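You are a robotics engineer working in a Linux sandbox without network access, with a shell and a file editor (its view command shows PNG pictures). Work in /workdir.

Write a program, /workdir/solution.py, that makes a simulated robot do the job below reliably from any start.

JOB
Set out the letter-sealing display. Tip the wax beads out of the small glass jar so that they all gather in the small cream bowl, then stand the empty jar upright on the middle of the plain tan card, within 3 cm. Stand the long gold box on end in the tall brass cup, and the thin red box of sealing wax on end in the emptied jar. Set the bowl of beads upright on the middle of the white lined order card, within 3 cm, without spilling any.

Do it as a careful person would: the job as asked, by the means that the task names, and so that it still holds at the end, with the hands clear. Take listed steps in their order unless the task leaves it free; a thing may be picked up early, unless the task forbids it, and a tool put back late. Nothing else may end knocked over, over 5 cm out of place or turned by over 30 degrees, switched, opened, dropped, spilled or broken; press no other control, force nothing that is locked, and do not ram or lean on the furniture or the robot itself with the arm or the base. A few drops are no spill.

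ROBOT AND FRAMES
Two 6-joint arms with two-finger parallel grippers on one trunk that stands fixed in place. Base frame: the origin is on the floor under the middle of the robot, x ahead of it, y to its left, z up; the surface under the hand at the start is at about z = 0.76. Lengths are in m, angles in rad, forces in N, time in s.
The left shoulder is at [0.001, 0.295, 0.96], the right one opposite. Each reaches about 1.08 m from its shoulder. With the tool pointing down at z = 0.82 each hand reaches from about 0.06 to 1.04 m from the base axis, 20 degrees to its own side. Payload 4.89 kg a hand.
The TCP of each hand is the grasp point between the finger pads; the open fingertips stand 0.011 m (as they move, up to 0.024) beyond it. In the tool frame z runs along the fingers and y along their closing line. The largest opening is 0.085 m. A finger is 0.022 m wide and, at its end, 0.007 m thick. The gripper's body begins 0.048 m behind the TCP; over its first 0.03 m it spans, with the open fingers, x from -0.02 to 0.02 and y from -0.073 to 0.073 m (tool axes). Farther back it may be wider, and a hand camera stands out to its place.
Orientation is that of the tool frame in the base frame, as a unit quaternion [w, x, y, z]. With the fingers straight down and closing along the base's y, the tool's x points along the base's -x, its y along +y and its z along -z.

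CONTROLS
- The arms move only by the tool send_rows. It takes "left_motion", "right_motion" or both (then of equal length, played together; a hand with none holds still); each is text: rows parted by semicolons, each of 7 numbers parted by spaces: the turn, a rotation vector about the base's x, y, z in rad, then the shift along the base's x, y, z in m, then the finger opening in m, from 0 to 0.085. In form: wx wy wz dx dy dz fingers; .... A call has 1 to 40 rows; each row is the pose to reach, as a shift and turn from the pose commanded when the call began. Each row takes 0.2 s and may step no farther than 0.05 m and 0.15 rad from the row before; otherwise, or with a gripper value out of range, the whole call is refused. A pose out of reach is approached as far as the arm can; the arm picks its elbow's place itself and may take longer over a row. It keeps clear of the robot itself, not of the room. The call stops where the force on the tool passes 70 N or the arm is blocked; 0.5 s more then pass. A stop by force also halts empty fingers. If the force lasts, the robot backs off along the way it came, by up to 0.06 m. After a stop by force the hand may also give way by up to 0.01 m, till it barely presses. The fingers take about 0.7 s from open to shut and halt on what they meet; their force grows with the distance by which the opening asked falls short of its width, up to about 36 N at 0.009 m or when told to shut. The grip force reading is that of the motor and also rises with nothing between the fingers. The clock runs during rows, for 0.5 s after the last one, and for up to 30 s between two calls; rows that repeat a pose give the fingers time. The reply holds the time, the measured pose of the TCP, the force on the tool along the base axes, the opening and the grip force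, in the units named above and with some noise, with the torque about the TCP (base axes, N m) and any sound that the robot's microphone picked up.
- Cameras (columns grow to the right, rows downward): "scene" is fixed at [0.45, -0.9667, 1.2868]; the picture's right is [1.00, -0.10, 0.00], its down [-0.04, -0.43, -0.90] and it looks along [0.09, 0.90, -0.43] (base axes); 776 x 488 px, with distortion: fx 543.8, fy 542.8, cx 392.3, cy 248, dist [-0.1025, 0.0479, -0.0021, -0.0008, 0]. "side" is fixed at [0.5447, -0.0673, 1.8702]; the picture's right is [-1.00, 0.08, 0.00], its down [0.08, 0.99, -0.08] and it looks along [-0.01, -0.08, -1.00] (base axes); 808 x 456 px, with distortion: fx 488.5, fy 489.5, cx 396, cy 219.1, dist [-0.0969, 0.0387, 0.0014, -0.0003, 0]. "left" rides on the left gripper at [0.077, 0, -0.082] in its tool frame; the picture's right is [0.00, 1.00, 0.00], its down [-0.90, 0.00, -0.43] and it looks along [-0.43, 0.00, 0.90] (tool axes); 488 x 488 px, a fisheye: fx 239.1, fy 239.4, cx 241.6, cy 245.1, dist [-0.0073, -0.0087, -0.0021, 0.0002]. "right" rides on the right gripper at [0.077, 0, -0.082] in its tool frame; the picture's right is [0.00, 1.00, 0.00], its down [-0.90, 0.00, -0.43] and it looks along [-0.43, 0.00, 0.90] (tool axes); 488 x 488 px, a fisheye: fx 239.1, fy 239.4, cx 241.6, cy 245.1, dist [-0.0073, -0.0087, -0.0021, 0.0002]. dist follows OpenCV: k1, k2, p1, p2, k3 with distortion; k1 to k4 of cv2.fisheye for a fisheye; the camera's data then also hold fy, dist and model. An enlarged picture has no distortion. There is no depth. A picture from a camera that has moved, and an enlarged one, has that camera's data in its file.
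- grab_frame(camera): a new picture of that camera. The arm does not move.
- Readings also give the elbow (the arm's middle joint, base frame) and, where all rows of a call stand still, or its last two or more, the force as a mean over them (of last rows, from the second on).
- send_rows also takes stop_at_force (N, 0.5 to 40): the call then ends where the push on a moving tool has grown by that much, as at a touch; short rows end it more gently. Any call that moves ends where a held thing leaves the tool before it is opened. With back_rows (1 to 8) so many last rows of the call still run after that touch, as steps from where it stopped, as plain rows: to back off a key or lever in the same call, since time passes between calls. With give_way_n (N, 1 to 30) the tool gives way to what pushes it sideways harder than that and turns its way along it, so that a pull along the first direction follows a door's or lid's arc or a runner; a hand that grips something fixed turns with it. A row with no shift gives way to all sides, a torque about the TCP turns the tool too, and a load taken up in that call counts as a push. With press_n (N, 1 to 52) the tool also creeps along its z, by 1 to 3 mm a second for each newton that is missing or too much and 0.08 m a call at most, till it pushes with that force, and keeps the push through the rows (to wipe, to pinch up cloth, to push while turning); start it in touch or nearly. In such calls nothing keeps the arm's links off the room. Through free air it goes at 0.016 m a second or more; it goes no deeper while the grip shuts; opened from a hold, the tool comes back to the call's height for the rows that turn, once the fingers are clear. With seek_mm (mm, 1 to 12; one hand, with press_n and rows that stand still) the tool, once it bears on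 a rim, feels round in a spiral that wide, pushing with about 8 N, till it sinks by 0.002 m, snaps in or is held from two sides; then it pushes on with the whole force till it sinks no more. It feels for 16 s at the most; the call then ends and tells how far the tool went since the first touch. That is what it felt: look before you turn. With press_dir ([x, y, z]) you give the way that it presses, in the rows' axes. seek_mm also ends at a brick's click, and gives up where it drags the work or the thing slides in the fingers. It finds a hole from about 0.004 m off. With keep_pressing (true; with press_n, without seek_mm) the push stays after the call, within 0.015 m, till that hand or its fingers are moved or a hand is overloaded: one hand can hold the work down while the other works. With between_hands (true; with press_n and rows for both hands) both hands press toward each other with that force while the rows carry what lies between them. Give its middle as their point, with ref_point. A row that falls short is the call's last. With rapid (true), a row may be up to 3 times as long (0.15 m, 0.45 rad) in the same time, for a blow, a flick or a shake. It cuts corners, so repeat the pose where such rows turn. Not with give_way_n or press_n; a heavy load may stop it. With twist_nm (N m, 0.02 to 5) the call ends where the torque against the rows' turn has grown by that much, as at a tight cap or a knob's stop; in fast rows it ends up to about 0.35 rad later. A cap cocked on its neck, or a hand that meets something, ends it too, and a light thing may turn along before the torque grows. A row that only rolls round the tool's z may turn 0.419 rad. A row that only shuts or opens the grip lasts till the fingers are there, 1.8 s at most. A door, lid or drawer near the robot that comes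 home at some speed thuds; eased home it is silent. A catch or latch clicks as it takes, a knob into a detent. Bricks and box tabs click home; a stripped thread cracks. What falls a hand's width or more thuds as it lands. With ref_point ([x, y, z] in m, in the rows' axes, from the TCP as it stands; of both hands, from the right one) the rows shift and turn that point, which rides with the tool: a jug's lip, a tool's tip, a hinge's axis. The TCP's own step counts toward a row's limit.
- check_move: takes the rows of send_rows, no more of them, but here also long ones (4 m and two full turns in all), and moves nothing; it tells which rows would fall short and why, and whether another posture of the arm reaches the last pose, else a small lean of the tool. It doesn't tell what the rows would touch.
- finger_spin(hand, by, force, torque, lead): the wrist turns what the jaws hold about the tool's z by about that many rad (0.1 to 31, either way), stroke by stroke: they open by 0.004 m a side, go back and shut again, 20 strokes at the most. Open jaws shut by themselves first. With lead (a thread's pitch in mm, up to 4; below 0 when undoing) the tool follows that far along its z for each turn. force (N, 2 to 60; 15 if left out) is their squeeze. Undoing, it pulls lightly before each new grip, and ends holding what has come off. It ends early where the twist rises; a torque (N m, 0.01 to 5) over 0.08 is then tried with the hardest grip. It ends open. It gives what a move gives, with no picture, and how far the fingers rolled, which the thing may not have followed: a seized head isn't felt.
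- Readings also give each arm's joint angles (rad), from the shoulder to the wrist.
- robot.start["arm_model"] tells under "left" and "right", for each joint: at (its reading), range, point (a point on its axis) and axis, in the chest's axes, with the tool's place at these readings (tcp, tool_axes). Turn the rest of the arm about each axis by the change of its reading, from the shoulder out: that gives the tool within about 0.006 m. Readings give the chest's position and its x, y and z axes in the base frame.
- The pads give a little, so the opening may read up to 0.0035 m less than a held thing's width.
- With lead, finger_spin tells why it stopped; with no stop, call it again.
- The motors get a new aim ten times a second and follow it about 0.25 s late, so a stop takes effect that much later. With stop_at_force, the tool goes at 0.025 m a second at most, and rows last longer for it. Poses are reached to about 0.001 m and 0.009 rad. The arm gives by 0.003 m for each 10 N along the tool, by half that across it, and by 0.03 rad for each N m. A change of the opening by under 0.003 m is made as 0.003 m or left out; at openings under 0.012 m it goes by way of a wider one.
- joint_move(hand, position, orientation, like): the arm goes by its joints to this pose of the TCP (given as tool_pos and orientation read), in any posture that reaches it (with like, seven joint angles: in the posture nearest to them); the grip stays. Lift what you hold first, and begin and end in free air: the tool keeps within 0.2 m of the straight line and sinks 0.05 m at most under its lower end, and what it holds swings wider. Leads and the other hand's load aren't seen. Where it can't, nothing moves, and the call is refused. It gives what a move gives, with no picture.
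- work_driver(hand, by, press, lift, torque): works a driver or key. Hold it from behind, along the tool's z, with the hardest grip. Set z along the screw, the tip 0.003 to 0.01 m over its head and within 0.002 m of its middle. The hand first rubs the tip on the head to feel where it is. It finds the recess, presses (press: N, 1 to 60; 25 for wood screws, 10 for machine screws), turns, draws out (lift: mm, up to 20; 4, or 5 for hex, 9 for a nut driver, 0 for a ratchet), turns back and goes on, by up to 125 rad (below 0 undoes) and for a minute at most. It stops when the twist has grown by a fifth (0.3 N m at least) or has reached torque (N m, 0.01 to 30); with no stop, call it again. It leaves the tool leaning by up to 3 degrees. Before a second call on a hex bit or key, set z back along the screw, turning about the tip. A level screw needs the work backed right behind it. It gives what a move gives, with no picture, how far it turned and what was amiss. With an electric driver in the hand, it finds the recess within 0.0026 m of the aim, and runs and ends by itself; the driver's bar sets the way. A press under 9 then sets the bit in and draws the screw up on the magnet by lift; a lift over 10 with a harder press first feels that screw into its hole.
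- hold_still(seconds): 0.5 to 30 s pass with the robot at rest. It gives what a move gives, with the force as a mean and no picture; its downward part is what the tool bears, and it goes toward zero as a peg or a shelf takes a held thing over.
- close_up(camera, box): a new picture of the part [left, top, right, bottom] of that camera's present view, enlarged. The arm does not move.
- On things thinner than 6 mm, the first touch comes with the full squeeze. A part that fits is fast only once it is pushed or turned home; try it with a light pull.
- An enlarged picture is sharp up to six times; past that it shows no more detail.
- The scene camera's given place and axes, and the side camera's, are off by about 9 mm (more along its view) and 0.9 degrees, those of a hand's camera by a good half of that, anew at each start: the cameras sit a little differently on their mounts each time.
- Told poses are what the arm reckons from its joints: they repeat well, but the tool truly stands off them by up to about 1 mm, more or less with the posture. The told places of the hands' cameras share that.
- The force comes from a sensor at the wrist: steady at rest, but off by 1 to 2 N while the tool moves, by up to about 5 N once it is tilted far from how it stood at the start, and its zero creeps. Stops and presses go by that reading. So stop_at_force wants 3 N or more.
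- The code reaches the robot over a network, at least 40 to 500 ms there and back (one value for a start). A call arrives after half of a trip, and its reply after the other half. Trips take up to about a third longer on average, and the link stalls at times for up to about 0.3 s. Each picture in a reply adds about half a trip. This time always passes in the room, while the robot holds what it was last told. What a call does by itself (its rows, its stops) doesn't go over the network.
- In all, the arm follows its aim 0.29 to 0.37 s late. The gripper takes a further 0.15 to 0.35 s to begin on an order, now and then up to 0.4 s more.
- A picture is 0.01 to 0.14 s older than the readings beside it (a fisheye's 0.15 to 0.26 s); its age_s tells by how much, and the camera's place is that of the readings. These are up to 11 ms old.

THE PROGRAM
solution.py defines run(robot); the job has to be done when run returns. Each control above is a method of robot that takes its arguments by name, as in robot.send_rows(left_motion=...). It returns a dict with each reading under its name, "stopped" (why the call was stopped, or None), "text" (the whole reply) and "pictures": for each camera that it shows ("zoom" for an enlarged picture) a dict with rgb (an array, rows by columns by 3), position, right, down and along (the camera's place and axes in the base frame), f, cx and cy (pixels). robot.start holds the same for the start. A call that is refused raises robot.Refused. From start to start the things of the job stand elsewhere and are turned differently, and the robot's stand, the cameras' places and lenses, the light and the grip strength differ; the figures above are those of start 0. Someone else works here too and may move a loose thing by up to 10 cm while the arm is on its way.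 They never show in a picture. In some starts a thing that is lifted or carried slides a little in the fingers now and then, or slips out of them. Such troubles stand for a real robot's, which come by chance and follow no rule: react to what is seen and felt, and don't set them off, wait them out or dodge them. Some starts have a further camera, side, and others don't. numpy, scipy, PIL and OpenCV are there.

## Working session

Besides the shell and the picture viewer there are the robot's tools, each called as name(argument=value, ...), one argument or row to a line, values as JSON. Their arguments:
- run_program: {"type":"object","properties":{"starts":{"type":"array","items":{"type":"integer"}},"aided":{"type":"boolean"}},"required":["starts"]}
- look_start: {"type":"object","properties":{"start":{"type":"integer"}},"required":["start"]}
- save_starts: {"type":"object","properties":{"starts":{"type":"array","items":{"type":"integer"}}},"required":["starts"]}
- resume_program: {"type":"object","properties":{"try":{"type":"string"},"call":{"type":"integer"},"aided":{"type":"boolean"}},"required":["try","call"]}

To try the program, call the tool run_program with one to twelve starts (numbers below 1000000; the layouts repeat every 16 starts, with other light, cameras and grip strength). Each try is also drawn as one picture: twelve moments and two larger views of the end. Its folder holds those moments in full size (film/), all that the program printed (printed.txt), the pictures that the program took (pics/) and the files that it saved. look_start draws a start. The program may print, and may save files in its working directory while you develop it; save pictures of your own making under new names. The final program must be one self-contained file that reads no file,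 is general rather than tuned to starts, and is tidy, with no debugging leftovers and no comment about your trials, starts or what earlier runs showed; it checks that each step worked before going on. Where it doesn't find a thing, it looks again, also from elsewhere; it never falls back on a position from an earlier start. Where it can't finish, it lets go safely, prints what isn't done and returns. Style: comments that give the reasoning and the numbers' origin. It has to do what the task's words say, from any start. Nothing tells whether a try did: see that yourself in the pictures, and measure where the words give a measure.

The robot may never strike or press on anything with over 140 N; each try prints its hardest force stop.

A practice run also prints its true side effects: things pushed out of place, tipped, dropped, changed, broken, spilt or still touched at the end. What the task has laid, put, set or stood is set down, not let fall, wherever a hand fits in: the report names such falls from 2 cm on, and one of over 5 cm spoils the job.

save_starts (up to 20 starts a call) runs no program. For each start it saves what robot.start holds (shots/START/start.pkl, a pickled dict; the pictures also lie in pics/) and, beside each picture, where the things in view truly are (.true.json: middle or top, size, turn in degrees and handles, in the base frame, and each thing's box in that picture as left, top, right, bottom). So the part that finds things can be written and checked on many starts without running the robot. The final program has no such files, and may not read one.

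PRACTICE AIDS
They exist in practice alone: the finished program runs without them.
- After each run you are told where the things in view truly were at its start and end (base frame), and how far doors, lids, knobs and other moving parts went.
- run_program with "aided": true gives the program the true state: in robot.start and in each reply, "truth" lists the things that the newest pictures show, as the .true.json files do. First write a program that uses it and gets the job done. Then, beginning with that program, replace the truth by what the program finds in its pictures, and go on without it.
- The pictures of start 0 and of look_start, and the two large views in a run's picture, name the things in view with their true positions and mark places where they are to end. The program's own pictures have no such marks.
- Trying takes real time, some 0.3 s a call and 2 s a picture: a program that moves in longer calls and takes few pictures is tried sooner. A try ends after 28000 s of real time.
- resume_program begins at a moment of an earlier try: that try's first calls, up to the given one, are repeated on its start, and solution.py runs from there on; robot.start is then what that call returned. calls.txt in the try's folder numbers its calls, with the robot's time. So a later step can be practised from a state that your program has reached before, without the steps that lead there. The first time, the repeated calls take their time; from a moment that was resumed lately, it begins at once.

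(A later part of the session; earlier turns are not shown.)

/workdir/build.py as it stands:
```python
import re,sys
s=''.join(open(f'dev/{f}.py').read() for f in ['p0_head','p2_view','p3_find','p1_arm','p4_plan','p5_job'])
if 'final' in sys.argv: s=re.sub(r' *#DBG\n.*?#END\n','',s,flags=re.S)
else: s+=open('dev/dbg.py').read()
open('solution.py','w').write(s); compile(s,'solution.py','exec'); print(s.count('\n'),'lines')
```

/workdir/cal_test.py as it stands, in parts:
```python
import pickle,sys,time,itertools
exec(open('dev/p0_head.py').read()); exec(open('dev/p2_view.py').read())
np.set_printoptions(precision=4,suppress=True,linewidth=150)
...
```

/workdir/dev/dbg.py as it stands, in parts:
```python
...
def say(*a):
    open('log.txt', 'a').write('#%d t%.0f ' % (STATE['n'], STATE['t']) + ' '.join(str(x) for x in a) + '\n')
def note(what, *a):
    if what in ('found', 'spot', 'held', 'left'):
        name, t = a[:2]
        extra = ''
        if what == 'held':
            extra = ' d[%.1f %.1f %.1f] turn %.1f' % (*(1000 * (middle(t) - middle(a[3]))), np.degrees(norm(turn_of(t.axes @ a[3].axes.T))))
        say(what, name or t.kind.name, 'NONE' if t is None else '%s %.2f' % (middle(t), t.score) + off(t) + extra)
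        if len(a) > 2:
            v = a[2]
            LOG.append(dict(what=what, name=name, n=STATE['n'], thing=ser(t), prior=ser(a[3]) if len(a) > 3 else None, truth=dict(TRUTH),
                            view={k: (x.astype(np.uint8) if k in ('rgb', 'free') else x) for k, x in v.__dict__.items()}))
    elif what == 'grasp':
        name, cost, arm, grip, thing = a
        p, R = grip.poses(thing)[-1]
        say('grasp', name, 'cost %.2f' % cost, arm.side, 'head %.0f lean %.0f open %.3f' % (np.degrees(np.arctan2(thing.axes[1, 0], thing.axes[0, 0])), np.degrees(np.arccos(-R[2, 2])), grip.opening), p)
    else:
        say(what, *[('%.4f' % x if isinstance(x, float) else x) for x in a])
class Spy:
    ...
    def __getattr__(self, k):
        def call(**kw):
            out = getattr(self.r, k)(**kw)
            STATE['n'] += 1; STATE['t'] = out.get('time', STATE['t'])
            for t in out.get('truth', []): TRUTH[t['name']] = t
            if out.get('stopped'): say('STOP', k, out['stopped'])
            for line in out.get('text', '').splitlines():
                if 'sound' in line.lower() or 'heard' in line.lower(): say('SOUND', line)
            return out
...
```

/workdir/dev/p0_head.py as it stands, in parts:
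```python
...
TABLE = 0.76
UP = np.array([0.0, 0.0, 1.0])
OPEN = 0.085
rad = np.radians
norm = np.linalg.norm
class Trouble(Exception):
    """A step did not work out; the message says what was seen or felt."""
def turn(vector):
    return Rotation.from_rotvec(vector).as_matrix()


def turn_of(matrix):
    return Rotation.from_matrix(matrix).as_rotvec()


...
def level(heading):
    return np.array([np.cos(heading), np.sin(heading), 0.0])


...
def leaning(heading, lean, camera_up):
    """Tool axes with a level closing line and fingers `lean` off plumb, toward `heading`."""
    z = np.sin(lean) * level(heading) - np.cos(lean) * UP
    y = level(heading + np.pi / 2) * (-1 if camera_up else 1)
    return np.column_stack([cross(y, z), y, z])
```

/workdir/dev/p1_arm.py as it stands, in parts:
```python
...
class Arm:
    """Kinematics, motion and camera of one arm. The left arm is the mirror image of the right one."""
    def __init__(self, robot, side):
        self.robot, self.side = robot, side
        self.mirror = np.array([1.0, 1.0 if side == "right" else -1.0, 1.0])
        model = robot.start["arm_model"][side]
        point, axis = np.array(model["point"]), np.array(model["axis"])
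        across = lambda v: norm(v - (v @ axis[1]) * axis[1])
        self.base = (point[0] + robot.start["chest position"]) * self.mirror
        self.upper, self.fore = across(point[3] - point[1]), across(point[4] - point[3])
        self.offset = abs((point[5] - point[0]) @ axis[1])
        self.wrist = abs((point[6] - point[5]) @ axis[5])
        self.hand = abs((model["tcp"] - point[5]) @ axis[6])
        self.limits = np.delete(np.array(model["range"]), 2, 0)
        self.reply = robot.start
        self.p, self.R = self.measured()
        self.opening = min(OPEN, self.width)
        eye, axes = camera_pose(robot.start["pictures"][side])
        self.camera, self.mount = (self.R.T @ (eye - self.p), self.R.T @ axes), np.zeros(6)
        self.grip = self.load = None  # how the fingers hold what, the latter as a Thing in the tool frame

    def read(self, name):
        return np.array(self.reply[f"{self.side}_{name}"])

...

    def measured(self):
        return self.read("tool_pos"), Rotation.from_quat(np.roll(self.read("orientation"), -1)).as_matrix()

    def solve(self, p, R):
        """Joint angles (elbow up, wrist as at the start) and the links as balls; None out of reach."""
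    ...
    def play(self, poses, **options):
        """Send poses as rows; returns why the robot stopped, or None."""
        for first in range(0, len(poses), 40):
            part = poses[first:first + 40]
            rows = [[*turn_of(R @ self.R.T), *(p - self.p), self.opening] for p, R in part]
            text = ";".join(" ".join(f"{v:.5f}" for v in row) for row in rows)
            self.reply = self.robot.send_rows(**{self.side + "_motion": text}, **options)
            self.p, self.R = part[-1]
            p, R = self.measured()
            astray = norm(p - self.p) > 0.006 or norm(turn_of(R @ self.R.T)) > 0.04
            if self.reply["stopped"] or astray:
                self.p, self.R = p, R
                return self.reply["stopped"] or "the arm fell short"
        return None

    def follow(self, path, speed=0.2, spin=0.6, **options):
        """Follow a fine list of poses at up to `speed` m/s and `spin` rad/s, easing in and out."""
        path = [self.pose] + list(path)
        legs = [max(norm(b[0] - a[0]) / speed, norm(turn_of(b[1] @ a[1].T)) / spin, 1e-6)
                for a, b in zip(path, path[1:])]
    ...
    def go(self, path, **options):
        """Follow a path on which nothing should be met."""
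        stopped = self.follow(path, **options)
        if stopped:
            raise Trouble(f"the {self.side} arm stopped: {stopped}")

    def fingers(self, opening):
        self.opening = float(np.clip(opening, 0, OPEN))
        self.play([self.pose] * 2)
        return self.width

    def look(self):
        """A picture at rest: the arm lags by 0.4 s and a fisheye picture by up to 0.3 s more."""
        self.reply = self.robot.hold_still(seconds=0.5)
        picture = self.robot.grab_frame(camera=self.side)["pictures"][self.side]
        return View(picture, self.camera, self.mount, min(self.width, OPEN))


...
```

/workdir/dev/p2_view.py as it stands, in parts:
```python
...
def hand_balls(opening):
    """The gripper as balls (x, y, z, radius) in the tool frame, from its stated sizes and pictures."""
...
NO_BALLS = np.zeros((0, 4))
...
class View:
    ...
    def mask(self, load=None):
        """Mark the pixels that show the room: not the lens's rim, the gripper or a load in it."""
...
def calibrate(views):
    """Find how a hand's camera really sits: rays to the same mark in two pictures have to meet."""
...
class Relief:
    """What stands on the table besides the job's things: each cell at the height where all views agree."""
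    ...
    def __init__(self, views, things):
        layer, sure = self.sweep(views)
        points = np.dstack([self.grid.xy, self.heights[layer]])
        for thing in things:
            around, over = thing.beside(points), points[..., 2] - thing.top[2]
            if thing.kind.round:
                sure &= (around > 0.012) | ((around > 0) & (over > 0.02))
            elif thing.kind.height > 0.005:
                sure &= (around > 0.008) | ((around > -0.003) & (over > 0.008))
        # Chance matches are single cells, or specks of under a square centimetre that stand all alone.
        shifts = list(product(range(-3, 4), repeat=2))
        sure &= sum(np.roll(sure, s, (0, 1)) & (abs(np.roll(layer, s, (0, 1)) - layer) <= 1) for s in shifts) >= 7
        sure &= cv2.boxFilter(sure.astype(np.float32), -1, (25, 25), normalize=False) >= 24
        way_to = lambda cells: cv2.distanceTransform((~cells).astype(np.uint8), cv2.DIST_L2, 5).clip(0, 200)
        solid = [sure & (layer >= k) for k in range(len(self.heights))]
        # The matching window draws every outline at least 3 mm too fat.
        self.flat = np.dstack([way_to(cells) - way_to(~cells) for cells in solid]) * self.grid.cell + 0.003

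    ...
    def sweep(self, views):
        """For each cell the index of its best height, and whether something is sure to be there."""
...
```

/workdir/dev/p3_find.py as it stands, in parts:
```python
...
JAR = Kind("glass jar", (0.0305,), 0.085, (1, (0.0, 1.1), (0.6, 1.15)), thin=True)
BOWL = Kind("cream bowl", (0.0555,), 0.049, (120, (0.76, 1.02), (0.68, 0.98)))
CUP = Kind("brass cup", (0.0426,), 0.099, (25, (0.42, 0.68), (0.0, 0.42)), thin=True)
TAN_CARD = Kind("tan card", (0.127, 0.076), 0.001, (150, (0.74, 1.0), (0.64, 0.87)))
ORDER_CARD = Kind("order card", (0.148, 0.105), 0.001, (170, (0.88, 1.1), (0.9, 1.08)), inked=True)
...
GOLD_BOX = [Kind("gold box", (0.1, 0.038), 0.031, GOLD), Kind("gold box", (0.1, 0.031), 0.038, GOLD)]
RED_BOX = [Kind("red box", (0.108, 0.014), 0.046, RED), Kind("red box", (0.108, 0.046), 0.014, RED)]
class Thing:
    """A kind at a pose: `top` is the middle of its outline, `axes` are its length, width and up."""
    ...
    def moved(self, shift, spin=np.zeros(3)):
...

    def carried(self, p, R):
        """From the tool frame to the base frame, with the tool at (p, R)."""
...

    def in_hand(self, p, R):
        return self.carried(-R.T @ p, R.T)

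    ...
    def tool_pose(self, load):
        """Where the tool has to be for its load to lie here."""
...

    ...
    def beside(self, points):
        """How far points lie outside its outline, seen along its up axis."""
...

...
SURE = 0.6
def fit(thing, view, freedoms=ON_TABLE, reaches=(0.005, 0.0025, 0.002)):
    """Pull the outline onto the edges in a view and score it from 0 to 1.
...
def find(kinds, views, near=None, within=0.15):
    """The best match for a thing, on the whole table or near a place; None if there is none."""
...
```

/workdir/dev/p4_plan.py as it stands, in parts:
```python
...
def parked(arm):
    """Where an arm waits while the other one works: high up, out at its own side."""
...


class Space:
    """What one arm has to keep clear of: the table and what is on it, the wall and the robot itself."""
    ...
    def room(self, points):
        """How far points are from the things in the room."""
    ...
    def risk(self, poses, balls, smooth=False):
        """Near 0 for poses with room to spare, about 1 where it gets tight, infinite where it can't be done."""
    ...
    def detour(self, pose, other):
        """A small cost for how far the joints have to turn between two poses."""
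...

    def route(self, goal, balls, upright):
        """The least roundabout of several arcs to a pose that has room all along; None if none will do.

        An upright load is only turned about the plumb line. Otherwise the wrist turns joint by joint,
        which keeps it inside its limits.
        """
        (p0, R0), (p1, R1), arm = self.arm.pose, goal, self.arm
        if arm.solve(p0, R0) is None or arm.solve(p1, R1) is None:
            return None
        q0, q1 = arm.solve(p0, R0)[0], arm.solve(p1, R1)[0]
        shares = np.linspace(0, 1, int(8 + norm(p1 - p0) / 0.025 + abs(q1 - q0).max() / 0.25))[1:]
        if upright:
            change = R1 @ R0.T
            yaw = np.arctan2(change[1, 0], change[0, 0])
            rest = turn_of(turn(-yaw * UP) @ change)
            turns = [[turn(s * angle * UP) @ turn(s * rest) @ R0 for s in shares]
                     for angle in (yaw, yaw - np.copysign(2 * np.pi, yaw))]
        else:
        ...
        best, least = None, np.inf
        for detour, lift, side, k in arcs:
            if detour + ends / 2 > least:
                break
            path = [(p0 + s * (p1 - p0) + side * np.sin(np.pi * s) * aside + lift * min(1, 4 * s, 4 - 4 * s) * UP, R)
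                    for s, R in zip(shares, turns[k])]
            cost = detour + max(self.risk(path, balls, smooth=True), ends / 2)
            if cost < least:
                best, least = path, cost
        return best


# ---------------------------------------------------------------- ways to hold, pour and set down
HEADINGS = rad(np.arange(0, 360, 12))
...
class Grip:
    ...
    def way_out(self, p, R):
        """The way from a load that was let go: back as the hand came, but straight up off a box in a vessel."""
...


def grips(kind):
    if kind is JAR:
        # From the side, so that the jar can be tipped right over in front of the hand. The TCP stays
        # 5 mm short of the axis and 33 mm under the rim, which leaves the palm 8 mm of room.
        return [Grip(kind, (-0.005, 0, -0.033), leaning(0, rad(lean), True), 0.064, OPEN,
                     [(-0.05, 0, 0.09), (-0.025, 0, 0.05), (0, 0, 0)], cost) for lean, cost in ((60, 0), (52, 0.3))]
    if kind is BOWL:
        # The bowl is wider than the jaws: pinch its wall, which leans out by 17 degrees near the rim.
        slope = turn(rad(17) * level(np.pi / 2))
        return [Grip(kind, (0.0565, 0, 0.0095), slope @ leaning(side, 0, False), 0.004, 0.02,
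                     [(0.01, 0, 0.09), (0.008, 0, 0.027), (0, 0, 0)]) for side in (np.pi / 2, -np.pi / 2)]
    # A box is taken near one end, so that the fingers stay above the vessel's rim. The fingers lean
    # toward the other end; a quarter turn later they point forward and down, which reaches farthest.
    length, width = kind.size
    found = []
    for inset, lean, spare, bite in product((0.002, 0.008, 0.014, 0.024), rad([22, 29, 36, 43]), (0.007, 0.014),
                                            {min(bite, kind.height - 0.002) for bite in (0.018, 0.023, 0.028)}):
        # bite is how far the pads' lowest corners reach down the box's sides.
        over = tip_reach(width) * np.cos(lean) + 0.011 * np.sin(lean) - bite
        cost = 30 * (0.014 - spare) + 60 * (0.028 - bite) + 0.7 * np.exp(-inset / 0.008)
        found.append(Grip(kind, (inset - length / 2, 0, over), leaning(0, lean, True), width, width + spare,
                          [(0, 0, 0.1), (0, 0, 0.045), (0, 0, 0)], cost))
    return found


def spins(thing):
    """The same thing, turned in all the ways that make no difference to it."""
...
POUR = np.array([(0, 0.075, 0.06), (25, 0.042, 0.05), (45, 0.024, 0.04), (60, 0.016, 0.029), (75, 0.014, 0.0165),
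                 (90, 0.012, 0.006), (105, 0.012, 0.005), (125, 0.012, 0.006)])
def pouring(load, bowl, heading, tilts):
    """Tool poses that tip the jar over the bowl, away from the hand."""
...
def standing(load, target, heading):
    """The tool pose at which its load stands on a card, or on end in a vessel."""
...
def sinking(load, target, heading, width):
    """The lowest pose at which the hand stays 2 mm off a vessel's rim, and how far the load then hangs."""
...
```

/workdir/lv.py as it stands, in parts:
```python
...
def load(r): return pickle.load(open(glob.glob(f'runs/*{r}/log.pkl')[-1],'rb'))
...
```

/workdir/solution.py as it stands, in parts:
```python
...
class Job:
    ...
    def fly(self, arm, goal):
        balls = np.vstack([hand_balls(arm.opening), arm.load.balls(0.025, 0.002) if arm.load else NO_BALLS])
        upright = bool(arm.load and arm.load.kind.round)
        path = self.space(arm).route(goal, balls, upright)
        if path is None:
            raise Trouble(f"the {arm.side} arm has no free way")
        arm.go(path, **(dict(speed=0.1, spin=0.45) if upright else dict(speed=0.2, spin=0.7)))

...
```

View /workdir/v/b.png

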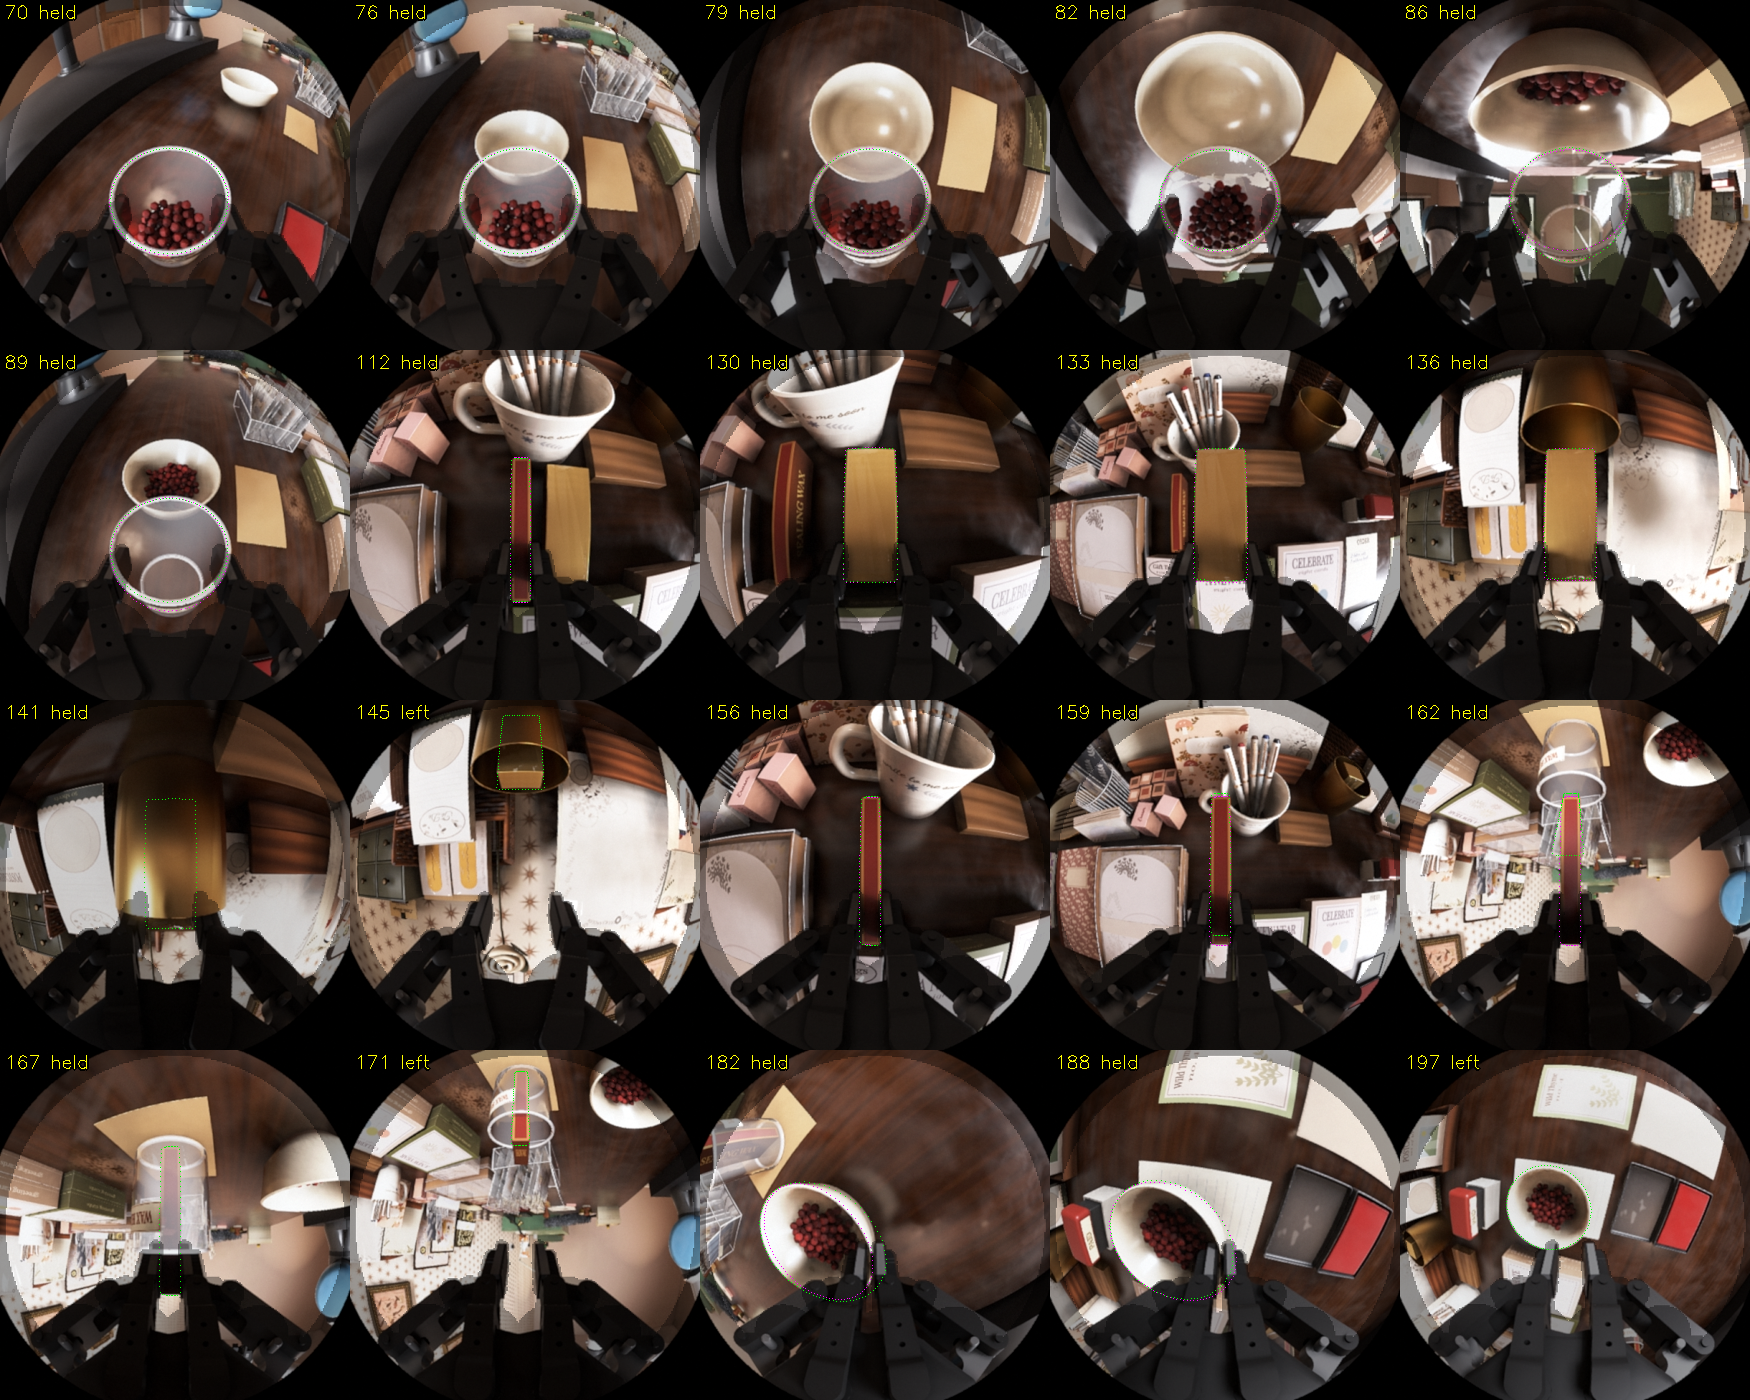

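View /workdir/v/c.png

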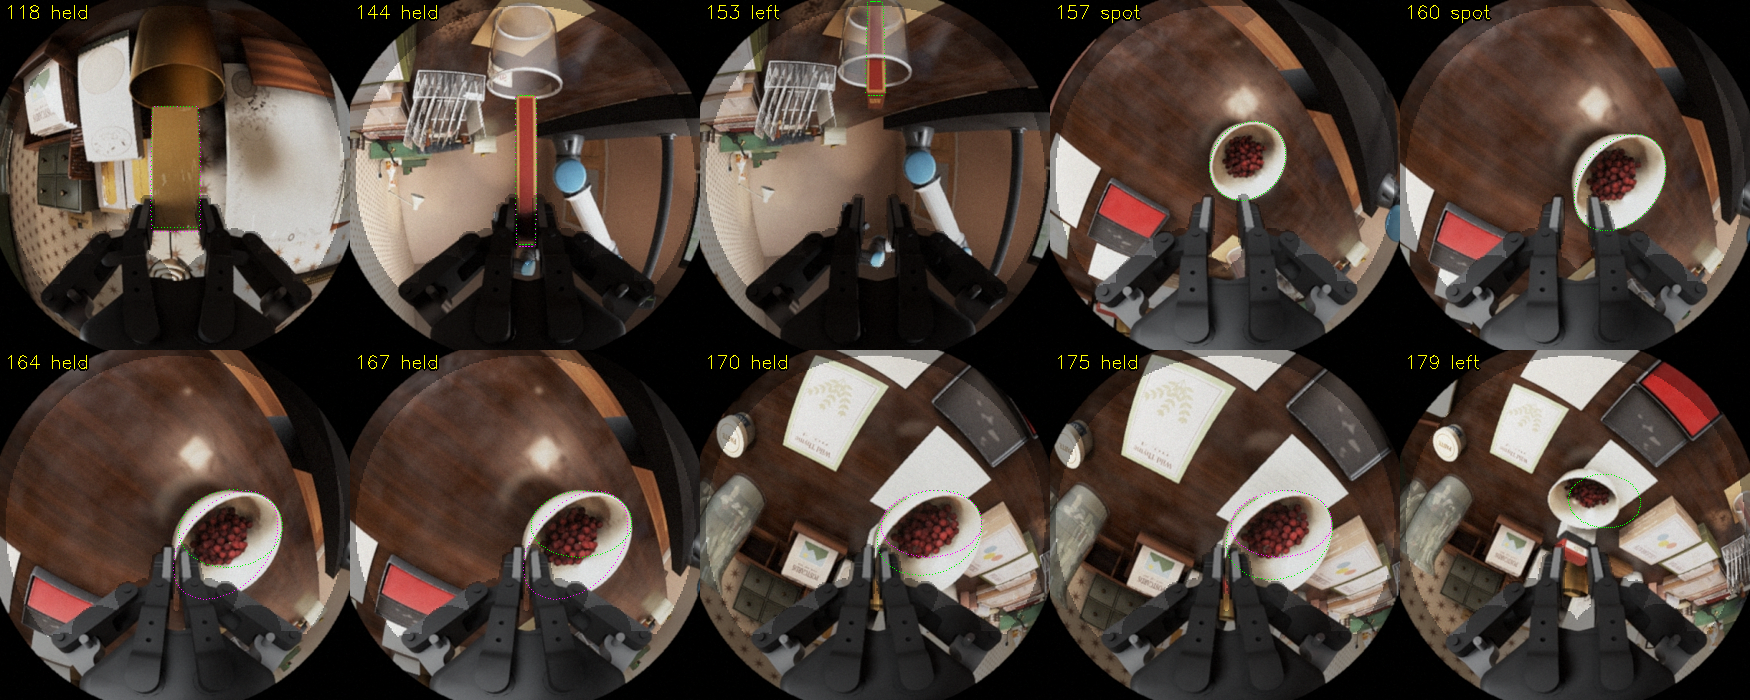

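View /workdir/v/a.png

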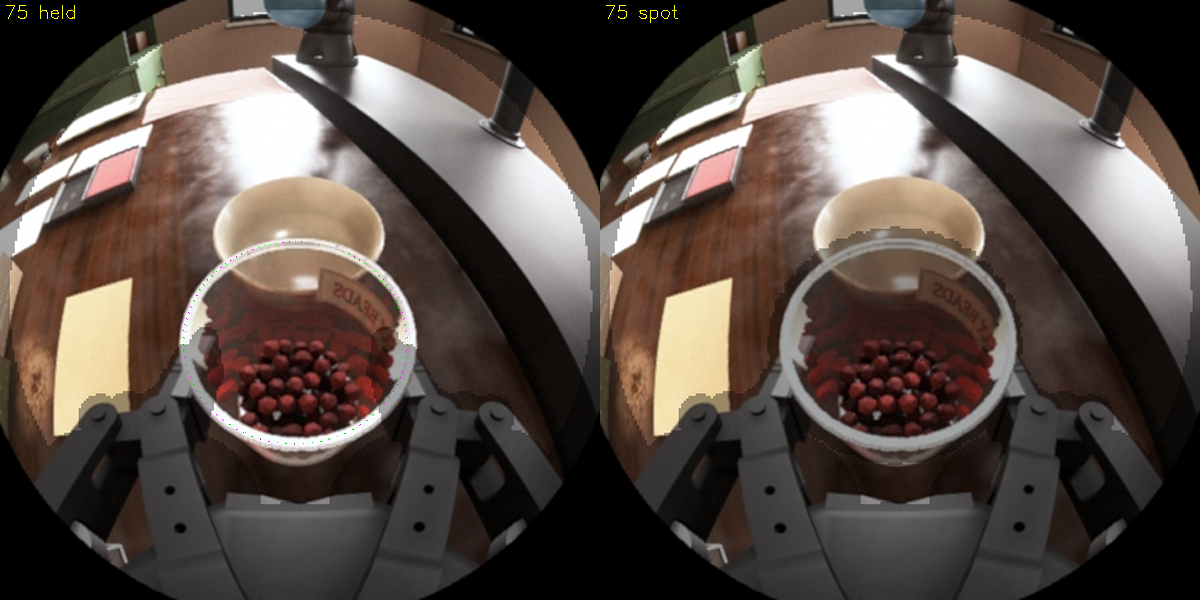

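```bash
cd /workdir && cp -r dev dev_v1 && python - <<'EOF'
import re
def sub(f,a,b,n=1):
    s=open(f).read(); assert a in s,(f,a); open(f,'w').write(s.replace(a,b,n))
# --- arm: trail, holding
sub('dev/p1_arm.py','''        self.grip = self.load = None  # how the fingers hold what, the latter as a Thing in the tool frame
''','''        self.grip = self.load = None  # how the fingers hold what, the latter as a Thing in the tool frame
        self.trail = []  # the poses passed since the last one in free air
''')
sub('dev/p1_arm.py','''    def measured(self):''','''    def holding(self):
        """Empty fingers go on to the opening asked: 10 mm under the load's width, or shut."""
        return self.load is not None and self.width > max(self.grip.width - 0.005, 0.002)

    def measured(self):''')
sub('dev/p1_arm.py','''            self.p, self.R = part[-1]
            p, R = self.measured()
            astray = norm(p - self.p) > 0.006 or norm(turn_of(R @ self.R.T)) > 0.04
            if self.reply["stopped"] or astray:
                self.p, self.R = p, R
                return self.reply["stopped"] or "the arm fell short"
        return None
''','''            p, R = self.measured()
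            off = [norm(p - q) / 0.006 + norm(turn_of(R @ S.T)) / 0.04 for q, S in part]
            self.trail.append(self.pose)
            if self.reply["stopped"] or off[-1] > 1.5:
                self.trail += part[:int(np.argmin(off))]
                self.p, self.R = p, R
                return self.reply["stopped"] or "it fell short"
            self.trail += part[:-1]
            self.p, self.R = part[-1]
        return None
''')
sub('dev/p1_arm.py','''    def fingers(self, opening):''','''    def back_out(self):
        """Return to free air the way the hand came."""
        way_back, self.trail = self.trail[::-1], []
        if way_back:
            self.follow(way_back, speed=0.05, spin=0.3)
        self.trail = []

    def fingers(self, opening):''')
sub('dev/p4_plan.py','leans out by 17 degrees','leans out by 13 degrees')
sub('dev/p4_plan.py','slope = turn(rad(17)','slope = turn(rad(13)')
sub('dev/p4_plan.py','(0.0565, 0, 0.0095), slope @ leaning(side, 0, False), 0.004, 0.02,','(0.0555, 0, 0.0095), slope @ leaning(side, 0, False), 0.005, 0.022,')
sub('dev/p4_plan.py','[(0.01, 0, 0.09), (0.008, 0, 0.027), (0, 0, 0)]','[(0.01, 0, 0.09), (0.006, 0, 0.027), (0, 0, 0)]')
# --- relief can be cleared later
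sub('dev/p2_view.py','''        layer, sure = self.sweep(views)
        points = np.dstack([self.grid.xy, self.heights[layer]])
''','''        self.layer, self.sure = self.sweep(views)
        self.leave_out(things)

    def leave_out(self, things):
        """Take these things out of the relief: they are known better by their outlines, and they move."""
        layer, sure = self.layer, self.sure
        points = np.dstack([self.grid.xy, self.heights[layer]])
''')
sub('dev/p2_view.py','''        # Chance matches are single cells, or specks of under a square centimetre that stand all alone.
        shifts = list(product(range(-3, 4), repeat=2))
        sure &= sum(''','''        # Chance matches are single cells, or specks of under a square centimetre that stand all alone.
        shifts = list(product(range(-3, 4), repeat=2))
        sure = sure & (sum(''')
sub('dev/p2_view.py','''layer) <= 1) for s in shifts) >= 7''','''layer) <= 1) for s in shifts) >= 7)''')
EOF
cat > dev/p5_job.py <<'EOF'


# ---------------------------------------------------------------- the job

KINDS = {"jar": [JAR], "bowl": [BOWL], "cup": [CUP], "tan card": [TAN_CARD], "order card": [ORDER_CARD],
         "gold box": GOLD_BOX, "red box": RED_BOX}
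# What goes where, in the order asked; the jar is emptied on its way.
STEPS = {"jar": "tan card", "gold box": "cup", "red box": "jar", "bowl": "order card"}

# Where the right hand's camera looks over the table from (the left one's is mirrored): its place, the
# hand's heading and lean in degrees, and whether the camera is on top. The turns between the views
# are what shows how the camera sits.
SURVEY = [((0.36, -0.25, 1.14), 0, 0, False), ((0.42, -0.04, 1.12), 20, 0, False),
          ((0.60, -0.20, 1.12), 0, 8, False), ((0.60, -0.06, 1.12), -70, 20, True),
          ((0.84, -0.08, 1.10), -10, 32, True), ((0.86, -0.22, 1.10), 45, 32, True),
          ((0.76, -0.14, 1.12), 70, 25, True), ((0.68, -0.34, 1.12), 90, 25, True),
          ((0.50, -0.36, 1.12), 110, 25, True)]


def cheapest(options):
    return min(options, key=lambda option: option[0])


class Job:
    def __init__(self, robot):
        self.arms = [Arm(robot, side) for side in ("right", "left")]
        self.things = {}  # by name, where each thing stands or last stood
        self.lost = set()  # those that have to be looked for before going on
        self.held = None  # the name of the one in a hand
        self.boxed = set()  # the boxes that stand in their vessels
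        self.poured = False
        self.relief = None

    # ---- moving about

    def other(self, arm):
        return self.arms[arm is self.arms[0]]

    def space(self, arm, *without):
        things = [thing for name, thing in self.things.items()
                  if name not in (self.held, *without) and thing.kind.height > 0.005]
        wall = max([0.97] + [thing.top[0] for thing in self.things.values()]) + 0.035
        return Space(arm, self.other(arm), self.relief, things, wall)

    def route(self, arm, goal):
        """A way through free air; the other arm makes way first."""
        other = self.other(arm)
        if norm(other.p - parked(other)[0]) > 0.01:
            other.go(self.space(other).route(parked(other)))
        return self.space(arm).route(goal)

    def travel(self, arm, goal):
        arm.go(self.route(arm, goal))
        arm.trail = []

    # ---- looking

    def survey(self):
        """Look the table over with both hands, to find the things and what stands in the way."""
        views = []
        for arm in self.arms:
            own = []
            for place, heading, lean, camera_up in SURVEY:
                R = leaning(rad(heading) * arm.mirror[1], rad(lean), camera_up)
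                self.travel(arm, (np.array(place) * arm.mirror - R @ arm.camera[0], R))
                own.append(arm.look())
            arm.mount = calibrate(own)
            views += own
        self.take_in(views)

    def take_in(self, views):
        for name, kinds in KINDS.items():
            thing = find(kinds, views)
            if thing is None:
                raise Trouble(f"the {name} isn't to be seen")
            self.things[name] = thing
            #DBG
            note("found", name, thing)
            #END
        self.relief = Relief(views, self.things.values())

    def watch(self, place, earlier=()):
        """Look down on a place with the hand that gets there best, from elsewhere than in earlier views."""
        options = []
        for arm in self.arms:
            space, balls = self.space(arm), hand_balls(OPEN)
            for heading, lean, back, rise in product(HEADINGS[::2], rad([0, 15, 30]), (0, 0.07, 0.14), (0, 0.05, 0.1)):
                R = leaning(heading, lean, True)
                eye = np.array([*place[:2], TABLE + 0.26 + rise]) - back * level(heading)
                pose = eye - R @ arm.camera[0], R
                cost = 5 * back + 3 * rise + norm(pose[0] - arm.p) + space.detour(pose, arm.pose)
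                cost += sum(2 * np.exp(-norm(eye - view.eye) / 0.05) for view in earlier)
                options.append((cost + space.risk([pose], balls), arm, pose))
        _, arm, pose = cheapest(options)
        self.travel(arm, pose)
        return arm.look()

    def seek(self, name):
        """Look for a thing over the place where it was last, then all round that place."""
        last, views = self.things[name].top, []
        for offset in [0, 0] + [0.12 * level(heading) for heading in rad([180, 270, 90, 0])]:
            views.append(self.watch(last + offset, views))
            thing = find(KINDS[name], views, near=last, within=0.25)
            #DBG
            note("seek", name, thing, views[-1])
            #END
            if thing is not None and (thing.score > 0.9 or len(views) > 1):
                self.things[name] = thing
                self.relief.leave_out([thing])
                self.lost.remove(name)
                return
        raise Trouble(f"the {name} isn't to be seen")

    def spot(self, view, name):
        """Look for a thing where it was, else near there; returns how far off it is, None if it isn't seen."""
        last = self.things[name]
        thing = fit(last, view)
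        if thing.score < SURE:
            thing = find(KINDS[name], [view], near=last.top)
        #DBG
        note("spot", name, thing, view, last)
        #END
        if thing is None:
            return None
        self.things[name] = thing
        return thing.apart(last) if thing.kind is last.kind else np.inf

    def check_load(self, arm):
        """Measure how the load lies in the fingers now; returns the view, with the load masked out."""
        view = arm.look()
        if not arm.holding():
            raise Trouble(f"the {self.held} slipped out of the fingers")
        x, y, z = view.tool_axes.T
        zero = np.zeros(3)
        freedoms = np.array([(*x, *zero), (*z, *zero), (*zero, *y)])
        before = arm.load.carried(view.tool_at, view.tool_axes)
        seen = fit(before, view, freedoms)
        #DBG
        note("held", None, seen, view, before)
        #END
        if seen.score > 0.8 and seen.kind is JAR and before.axes[2, 2] > 0.9:
            arm.load = seen.in_hand(view.tool_at, view.tool_axes)
        view.mask(arm.load)
        return view

    # ---- choosing

    def best_pour(self, space, load, near=None):
        """(cost, heading) of the best way to pour."""
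        balls = np.vstack([hand_balls(0.064), load.balls(0.03, 0.002)])
        ways = [(heading, pouring(load, self.things["bowl"], heading, POUR[:, 0])) for heading in HEADINGS]
        return cheapest((space.risk(poses, balls) + space.detour(poses[0], near), heading) for heading, poses in ways)

    def best_stand(self, space, grip, load, target, near=None):
        """(cost, heading) of the best way to stand a load on or in its target, and to get away again."""
        balls = hand_balls(grip.opening)
        options = []
        for heading in HEADINGS:
            p, R = standing(load, target, heading)
            hang = options[0][2] if options else sinking(load, target, heading, grip.width)[2]
            poses = grip.way_out(p + hang * UP, R)
            options.append((space.risk(poses, balls) + space.detour(poses[0], near) + (hang / 0.008) ** 2, heading, hang))
        return cheapest(options)[:2]

    def best_grasp(self, name, later):
        """(cost, arm, grip, the thing turned to suit) of the best way to take a thing.

        later(arm, grip) gives the cost of what is to follow, and the pose at which that begins.
        """
        thing, options = self.things[name], []
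        for arm in self.arms:
            space = self.space(arm, name)
            for grip in grips(thing.kind):
                balls = hand_balls(grip.opening)
                ways = [(grip.cost + space.risk(grip.poses(spun), balls), spun) for spun in spins(thing)]
                options.append((cheapest(ways)[0], arm, grip, space, ways))
        best = (np.inf, None, None, None)
        for least, arm, grip, space, ways in sorted(options, key=lambda option: option[0]):
            if least < best[0]:
                rest, pose = later(arm, grip)
                best = cheapest([best] + [(cost + rest + space.detour(grip.poses(spun)[-1], pose), arm, grip, spun)
                                          for cost, spun in ways])
        return best

    def to_stand(self, name, target):
        def later(arm, grip):
            cost, heading = self.best_stand(self.space(arm, name, target), grip, grip.load, self.things[target])
            return cost, standing(grip.load, self.things[target], heading)
        return later

    def to_pour(self, arm, grip):
        cost, heading = self.best_pour(self.space(arm, "jar", "bowl"), grip.load)
        cost += self.to_stand("jar", "tan card")(arm, grip)[0]
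        return cost, pouring(grip.load, self.things["bowl"], heading, [0])[0]

    def best_shift(self, arm, grip, box, neighbour):
        """(cost, shift) of the best short, straight way for a box to leave its neighbour room for a finger."""
        space = self.space(arm, box.kind.name)
        body, hand = box.balls(0.01, 0)[:, :3], hand_balls(grip.opening)
        options = [(np.inf, np.zeros(3))]
        for heading, far in product(HEADINGS, (0.012, 0.018, 0.025, 0.035, 0.05)):
            shift = far * level(heading)
            apart = neighbour.beside(body + shift).min()
            if apart > 0.021 and min(space.room(body + s * shift).min() for s in (0.5, 1)) > -0.002:
                cost = min(space.risk(grip.poses(spun.moved(shift)), hand) for spun in spins(box))
                tight = np.exp(-space.room(body + shift).min() / 0.004) + 2 * np.exp((0.021 - apart) / 0.005)
                options.append((cost + tight + 5 * far, shift))
        return cheapest(options)

    # ---- handling

    def take(self, name, later):
        """Grasp a thing. It may be moved meanwhile, so look again at each stop on the way in."""
        cost, arm, grip, thing = self.best_grasp(name, later)
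        #DBG
        note("grasp", name, cost, arm, grip, thing)
        #END
        if cost == np.inf:
            self.lost.add(name)
            raise Trouble(f"there is no room to take the {name}")
        self.travel(arm, grip.poses(thing)[0])
        arm.fingers(grip.opening)
        for stop in (1, 2):
            off = self.spot(arm.look(), name)
            if off is None and stop == 1:
                self.lost.add(name)
                raise Trouble(f"the {name} isn't where it was")
            if off is not None and off > 0.008:
                raise Trouble(f"the {name} has moved")
            thing = cheapest((norm(turn_of(spun.axes @ thing.axes.T)), spun) for spun in spins(self.things[name]))[1]
            arm.go([grip.poses(thing)[stop]], **(dict(speed=0.06) if stop == 1 else dict(speed=0.02, stop_at_force=4)))
        width = arm.fingers(0)
        #DBG
        note("width", width, arm.read("grip_force"))
        #END
        if abs(width - grip.width) > 0.0035:
            arm.fingers(grip.opening)
            self.lost.add(name)
            raise Trouble(f"the fingers closed to {1000 * width:.0f} mm on the {name}")
        arm.opening = max(0.0, width - 0.01)
        arm.grip, arm.load, arm.trail = grip, grip.load, []
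        self.things[name], self.held = thing, name
        self.check_load(arm)
        return arm

    def lift(self, arm):
        """A vessel only has to clear the ink pad; a box has to come out from between its neighbours."""
        p, R = arm.pose
        rises = [0.022 * UP] if arm.load.kind.round else [0.055 * UP, 0.09 * UP - 0.03 * R[:, 2]]
        arm.go([(p + rise, R) for rise in rises], speed=0.05)
        arm.trail = []

    def carry(self, arm, target, choose, hover):
        """Bring the load to its target in legs of some 12 cm, with a look at both after each.

        choose(space) gives the cost and heading of the best way to end; hover(heading) is where that begins.
        """
        heading, seen = None, False
        for _ in range(12):
            off = self.spot(self.check_load(arm), target)
            seen = off is not None or seen
            if heading is None or (off or 0) > 0.01:
                cost, heading = choose(self.space(arm, target))
                #DBG
                note("aim", target, cost, np.degrees(heading))
                #END
                if cost == np.inf:
                    raise Trouble(f"there is no room at the {target}")
            p, R = hover(heading)
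            if norm(p - arm.p) < 0.008 and norm(turn_of(R @ arm.R.T)) < 0.1:
                if not seen:
                    self.lost.add(target)
                    raise Trouble(f"the {target} isn't where it was")
                arm.go([(p, R)], speed=0.03, spin=0.2)
                return heading
            path = self.route(arm, (p, R))
            legs = np.ceil(sum(norm(b[0] - a[0]) for a, b in zip(path, path[1:])) / 0.12 + 0.01)
            arm.go(path[:int(np.ceil(len(path) / legs))], speed=0.1, spin=0.45)
            arm.trail = []
        raise Trouble(f"the {self.held} didn't get to the {target}")

    def lower(self, arm, goal, beyond):
        """Sink to a pose and up to `beyond` past it, till the load is felt to touch; returns the height left."""
        p, R = goal
        if not (arm.follow([(p + 0.006 * UP, R)], speed=0.02, stop_at_force=4)):
            arm.follow([(p - beyond * UP, R)], speed=0.005, stop_at_force=3)
        #DBG
        note("down", arm.p[2] - p[2], arm.read("wrist_force"), arm.read("wrist_torque"))
        self.check_load(arm)
        #END
        return arm.p[2] - p[2]

    def let_go(self, arm):
        grip, thing = arm.grip, arm.load.carried(*arm.pose)
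        self.things[self.held] = thing
        #DBG
        name = self.held
        #END
        self.held = arm.grip = arm.load = None
        arm.fingers(grip.release)
        arm.follow(grip.way_out(*arm.pose)[1:], speed=0.04)
        arm.trail = []
        #DBG
        note("left", name, thing, arm.look())
        #END

    def put_back(self, arm):
        """Set the load down where it was taken from."""
        name, origin = self.held, self.things[self.held]
        p, R = origin.tool_pose(arm.load)
        arm.go(self.route(arm, (p + (0.022 if origin.kind.round else 0.09) * UP, R)), speed=0.1, spin=0.45)
        self.lower(arm, (p, R), 0.006)
        self.let_go(arm)
        self.things[name] = origin

    def make_room(self, name, other):
        """Move the other box a little aside where it lies too near for an open finger (14 mm and 4 mm of play)."""
        neighbour = self.things[name]
        if other in self.boxed or neighbour.beside(self.things[other].balls(0.01, 0)[:, :3]).min() > 0.019:
            return
        arm = self.take(other, lambda arm, grip: (0.0, None))
        cost, shift = self.best_shift(arm, arm.grip, self.things[other], neighbour)
        #DBG
        note("shift", cost, shift)
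        #END
        p, R = arm.pose
        arm.go([(p + 0.004 * UP, R)], speed=0.02)
        arm.follow([(p + shift + 0.004 * UP, R)], speed=0.02, stop_at_force=4)
        arm.follow([(arm.p - 0.008 * UP, R)], speed=0.005, stop_at_force=3)
        self.let_go(arm)

    def pour(self, arm):
        way = lambda heading, first, last: pouring(arm.load, self.things["bowl"], heading, np.linspace(first, last, 13))
        heading = self.carry(arm, "bowl", lambda space: self.best_pour(space, arm.load, arm.pose),
                             lambda heading: way(heading, 0, 0)[0])
        arm.go(way(heading, 0, 45), speed=0.06, spin=0.3)
        off = self.spot(self.check_load(arm), "bowl")
        if off is None or off > 0.01:
            raise Trouble("the bowl isn't under the jar")
        arm.go(way(heading, 45, 125), speed=0.03, spin=0.1)
        self.check_load(arm)
        arm.go(way(heading, 125, 0), speed=0.08, spin=0.45)
        arm.trail = []
        self.poured = True

    def put(self, arm, name, target):
        """Stand the load on or in its target, let go and draw back."""
        grip, is_box = arm.grip, not arm.load.kind.round

        def hover(heading):
            p, R = standing(arm.load, self.things[target], heading)
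            return p + (self.things[target].kind.height + 0.015 if is_box else 0.022) * UP, R

        heading = self.carry(arm, target, lambda space: self.best_stand(space, grip, arm.load, self.things[target], arm.pose), hover)
        p, R, hang = sinking(arm.load, self.things[target], heading, grip.width)
        #DBG
        note("hang", hang)
        #END
        left = self.lower(arm, (p, R), 0.0 if hang > 0.002 else 0.004 if is_box else 0.012)
        if not arm.holding() or left > 0.03:
            raise Trouble(f"the {name} didn't go down on the {target}")
        self.let_go(arm)
        if is_box:
            self.boxed.add(name)

    def verify(self, name, target):
        view = self.watch(self.things[target].top)
        self.spot(view, target)
        if name not in self.boxed:
            self.spot(view, name)

    # ---- the whole

    def undone(self):
        """The steps that are still to do; a vessel counts as placed within 2 of the 3 cm allowed."""
        def done(name, target):
            if name.endswith("box"):
                return name in self.boxed
            return (self.poured and name != self.held and name not in self.lost
                    and norm(self.things[name].top[:2] - self.things[target].top[:2]) < 0.02)
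        return [(name, target) for name, target in STEPS.items() if not done(name, target)]

    def advance(self):
        """Do the first step that is still to do, from whatever state things are in."""
        name, target = self.undone()[0]
        arm = next((arm for arm in self.arms if arm.load), None)
        if arm and (self.lost or self.held != name):
            self.put_back(arm)
            return
        if self.lost:
            self.seek(min(self.lost))
            return
        if arm is None:
            if name == "gold box":
                self.make_room(name, "red box")
            arm = self.take(name, self.to_stand(name, target) if self.poured else self.to_pour)
            self.lift(arm)
        if not self.poured:
            self.pour(arm)
        self.put(arm, name, target)
        self.verify(name, target)

    def recover(self):
        """After a mishap, get the hands back into free air; a load that has slipped out has to be found again."""
        for arm in self.arms:
            if arm.load:
                #DBG
                note("mishap", self.held, arm.load.carried(*arm.pose), arm.look())
                note("width", arm.width, arm.read("grip_force"), arm.p)
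                #END
                arm.fingers(arm.opening)
            if arm.load and not arm.holding():
                name = self.held
                self.let_go(arm)
                fell = self.things[name]
                self.things[name] = Thing(fell.kind, [*fell.top[:2], TABLE + fell.kind.height])
                self.lost.add(name)
            arm.back_out()

    def work(self):
        self.survey()
        for _ in range(20):
            if not self.undone():
                break
            try:
                self.advance()
            except Trouble as trouble:
                #DBG
                note("TROUBLE", trouble)
                #END
                self.recover()
        for arm in self.arms:
            self.travel(arm, parked(arm))
        print("Not done:", self.undone())


def run(robot):
    try:
        Job(robot).work()
    except Trouble as trouble:
        print("Not done:", trouble)
EOF
python - <<'EOF'
def sub(f,a,b,n=1):
    s=open(f).read(); assert a in s,(f,a); open(f,'w').write(s.replace(a,b,n))
f='dev/p4_plan.py'
sub(f,'def route(self, goal, balls, upright):','def route(self, goal):')
sub(f,'to a pose that has room all along; None if none will do.','to a pose that has room all along.')
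sub(f,'''        if arm.solve(p0, R0) is None or arm.solve(p1, R1) is None:
            return None
''','''        balls = np.vstack([hand_balls(arm.opening), arm.load.balls(0.025, 0.002) if arm.load else NO_BALLS])
        upright = bool(arm.load and arm.load.kind.round)
        if arm.solve(p0, R0) is None or arm.solve(p1, R1) is None:
            raise Trouble(f"the {arm.side} arm doesn't reach that far")
''')
sub(f,'''                best, least = path, cost
        return best''','''                best, least = path, cost
        if best is None:
            raise Trouble(f"the {arm.side} arm has no free way")
        return best''')
f='dev/dbg.py'
sub(f,"('found', 'spot', 'held', 'left')","('found', 'spot', 'held', 'left', 'seek', 'mishap')")
sub(f,"""extra = ' d[%.1f %.1f %.1f] turn %.1f' % (""","""extra = ' prior' + off(a[3]) + '/%.0f' % np.degrees(np.arccos(a[3].axes[2, 2].clip(-1, 1))) + ' d[%.1f %.1f %.1f] turn %.1f' % (""")
sub(f,"cost, arm.side, 'head","cost, arm and arm.side, 'head")
sub(f,"        p, R = grip.poses(thing)[-1]","        if arm is None: return say('grasp', name, 'INF')\n        p, R = grip.poses(thing)[-1]")
sub(f,"say('STOP', k, out['stopped'])","say('STOP', k, out['stopped'][:75])")
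EOF
python build.py
```

```text
1381 lines
```

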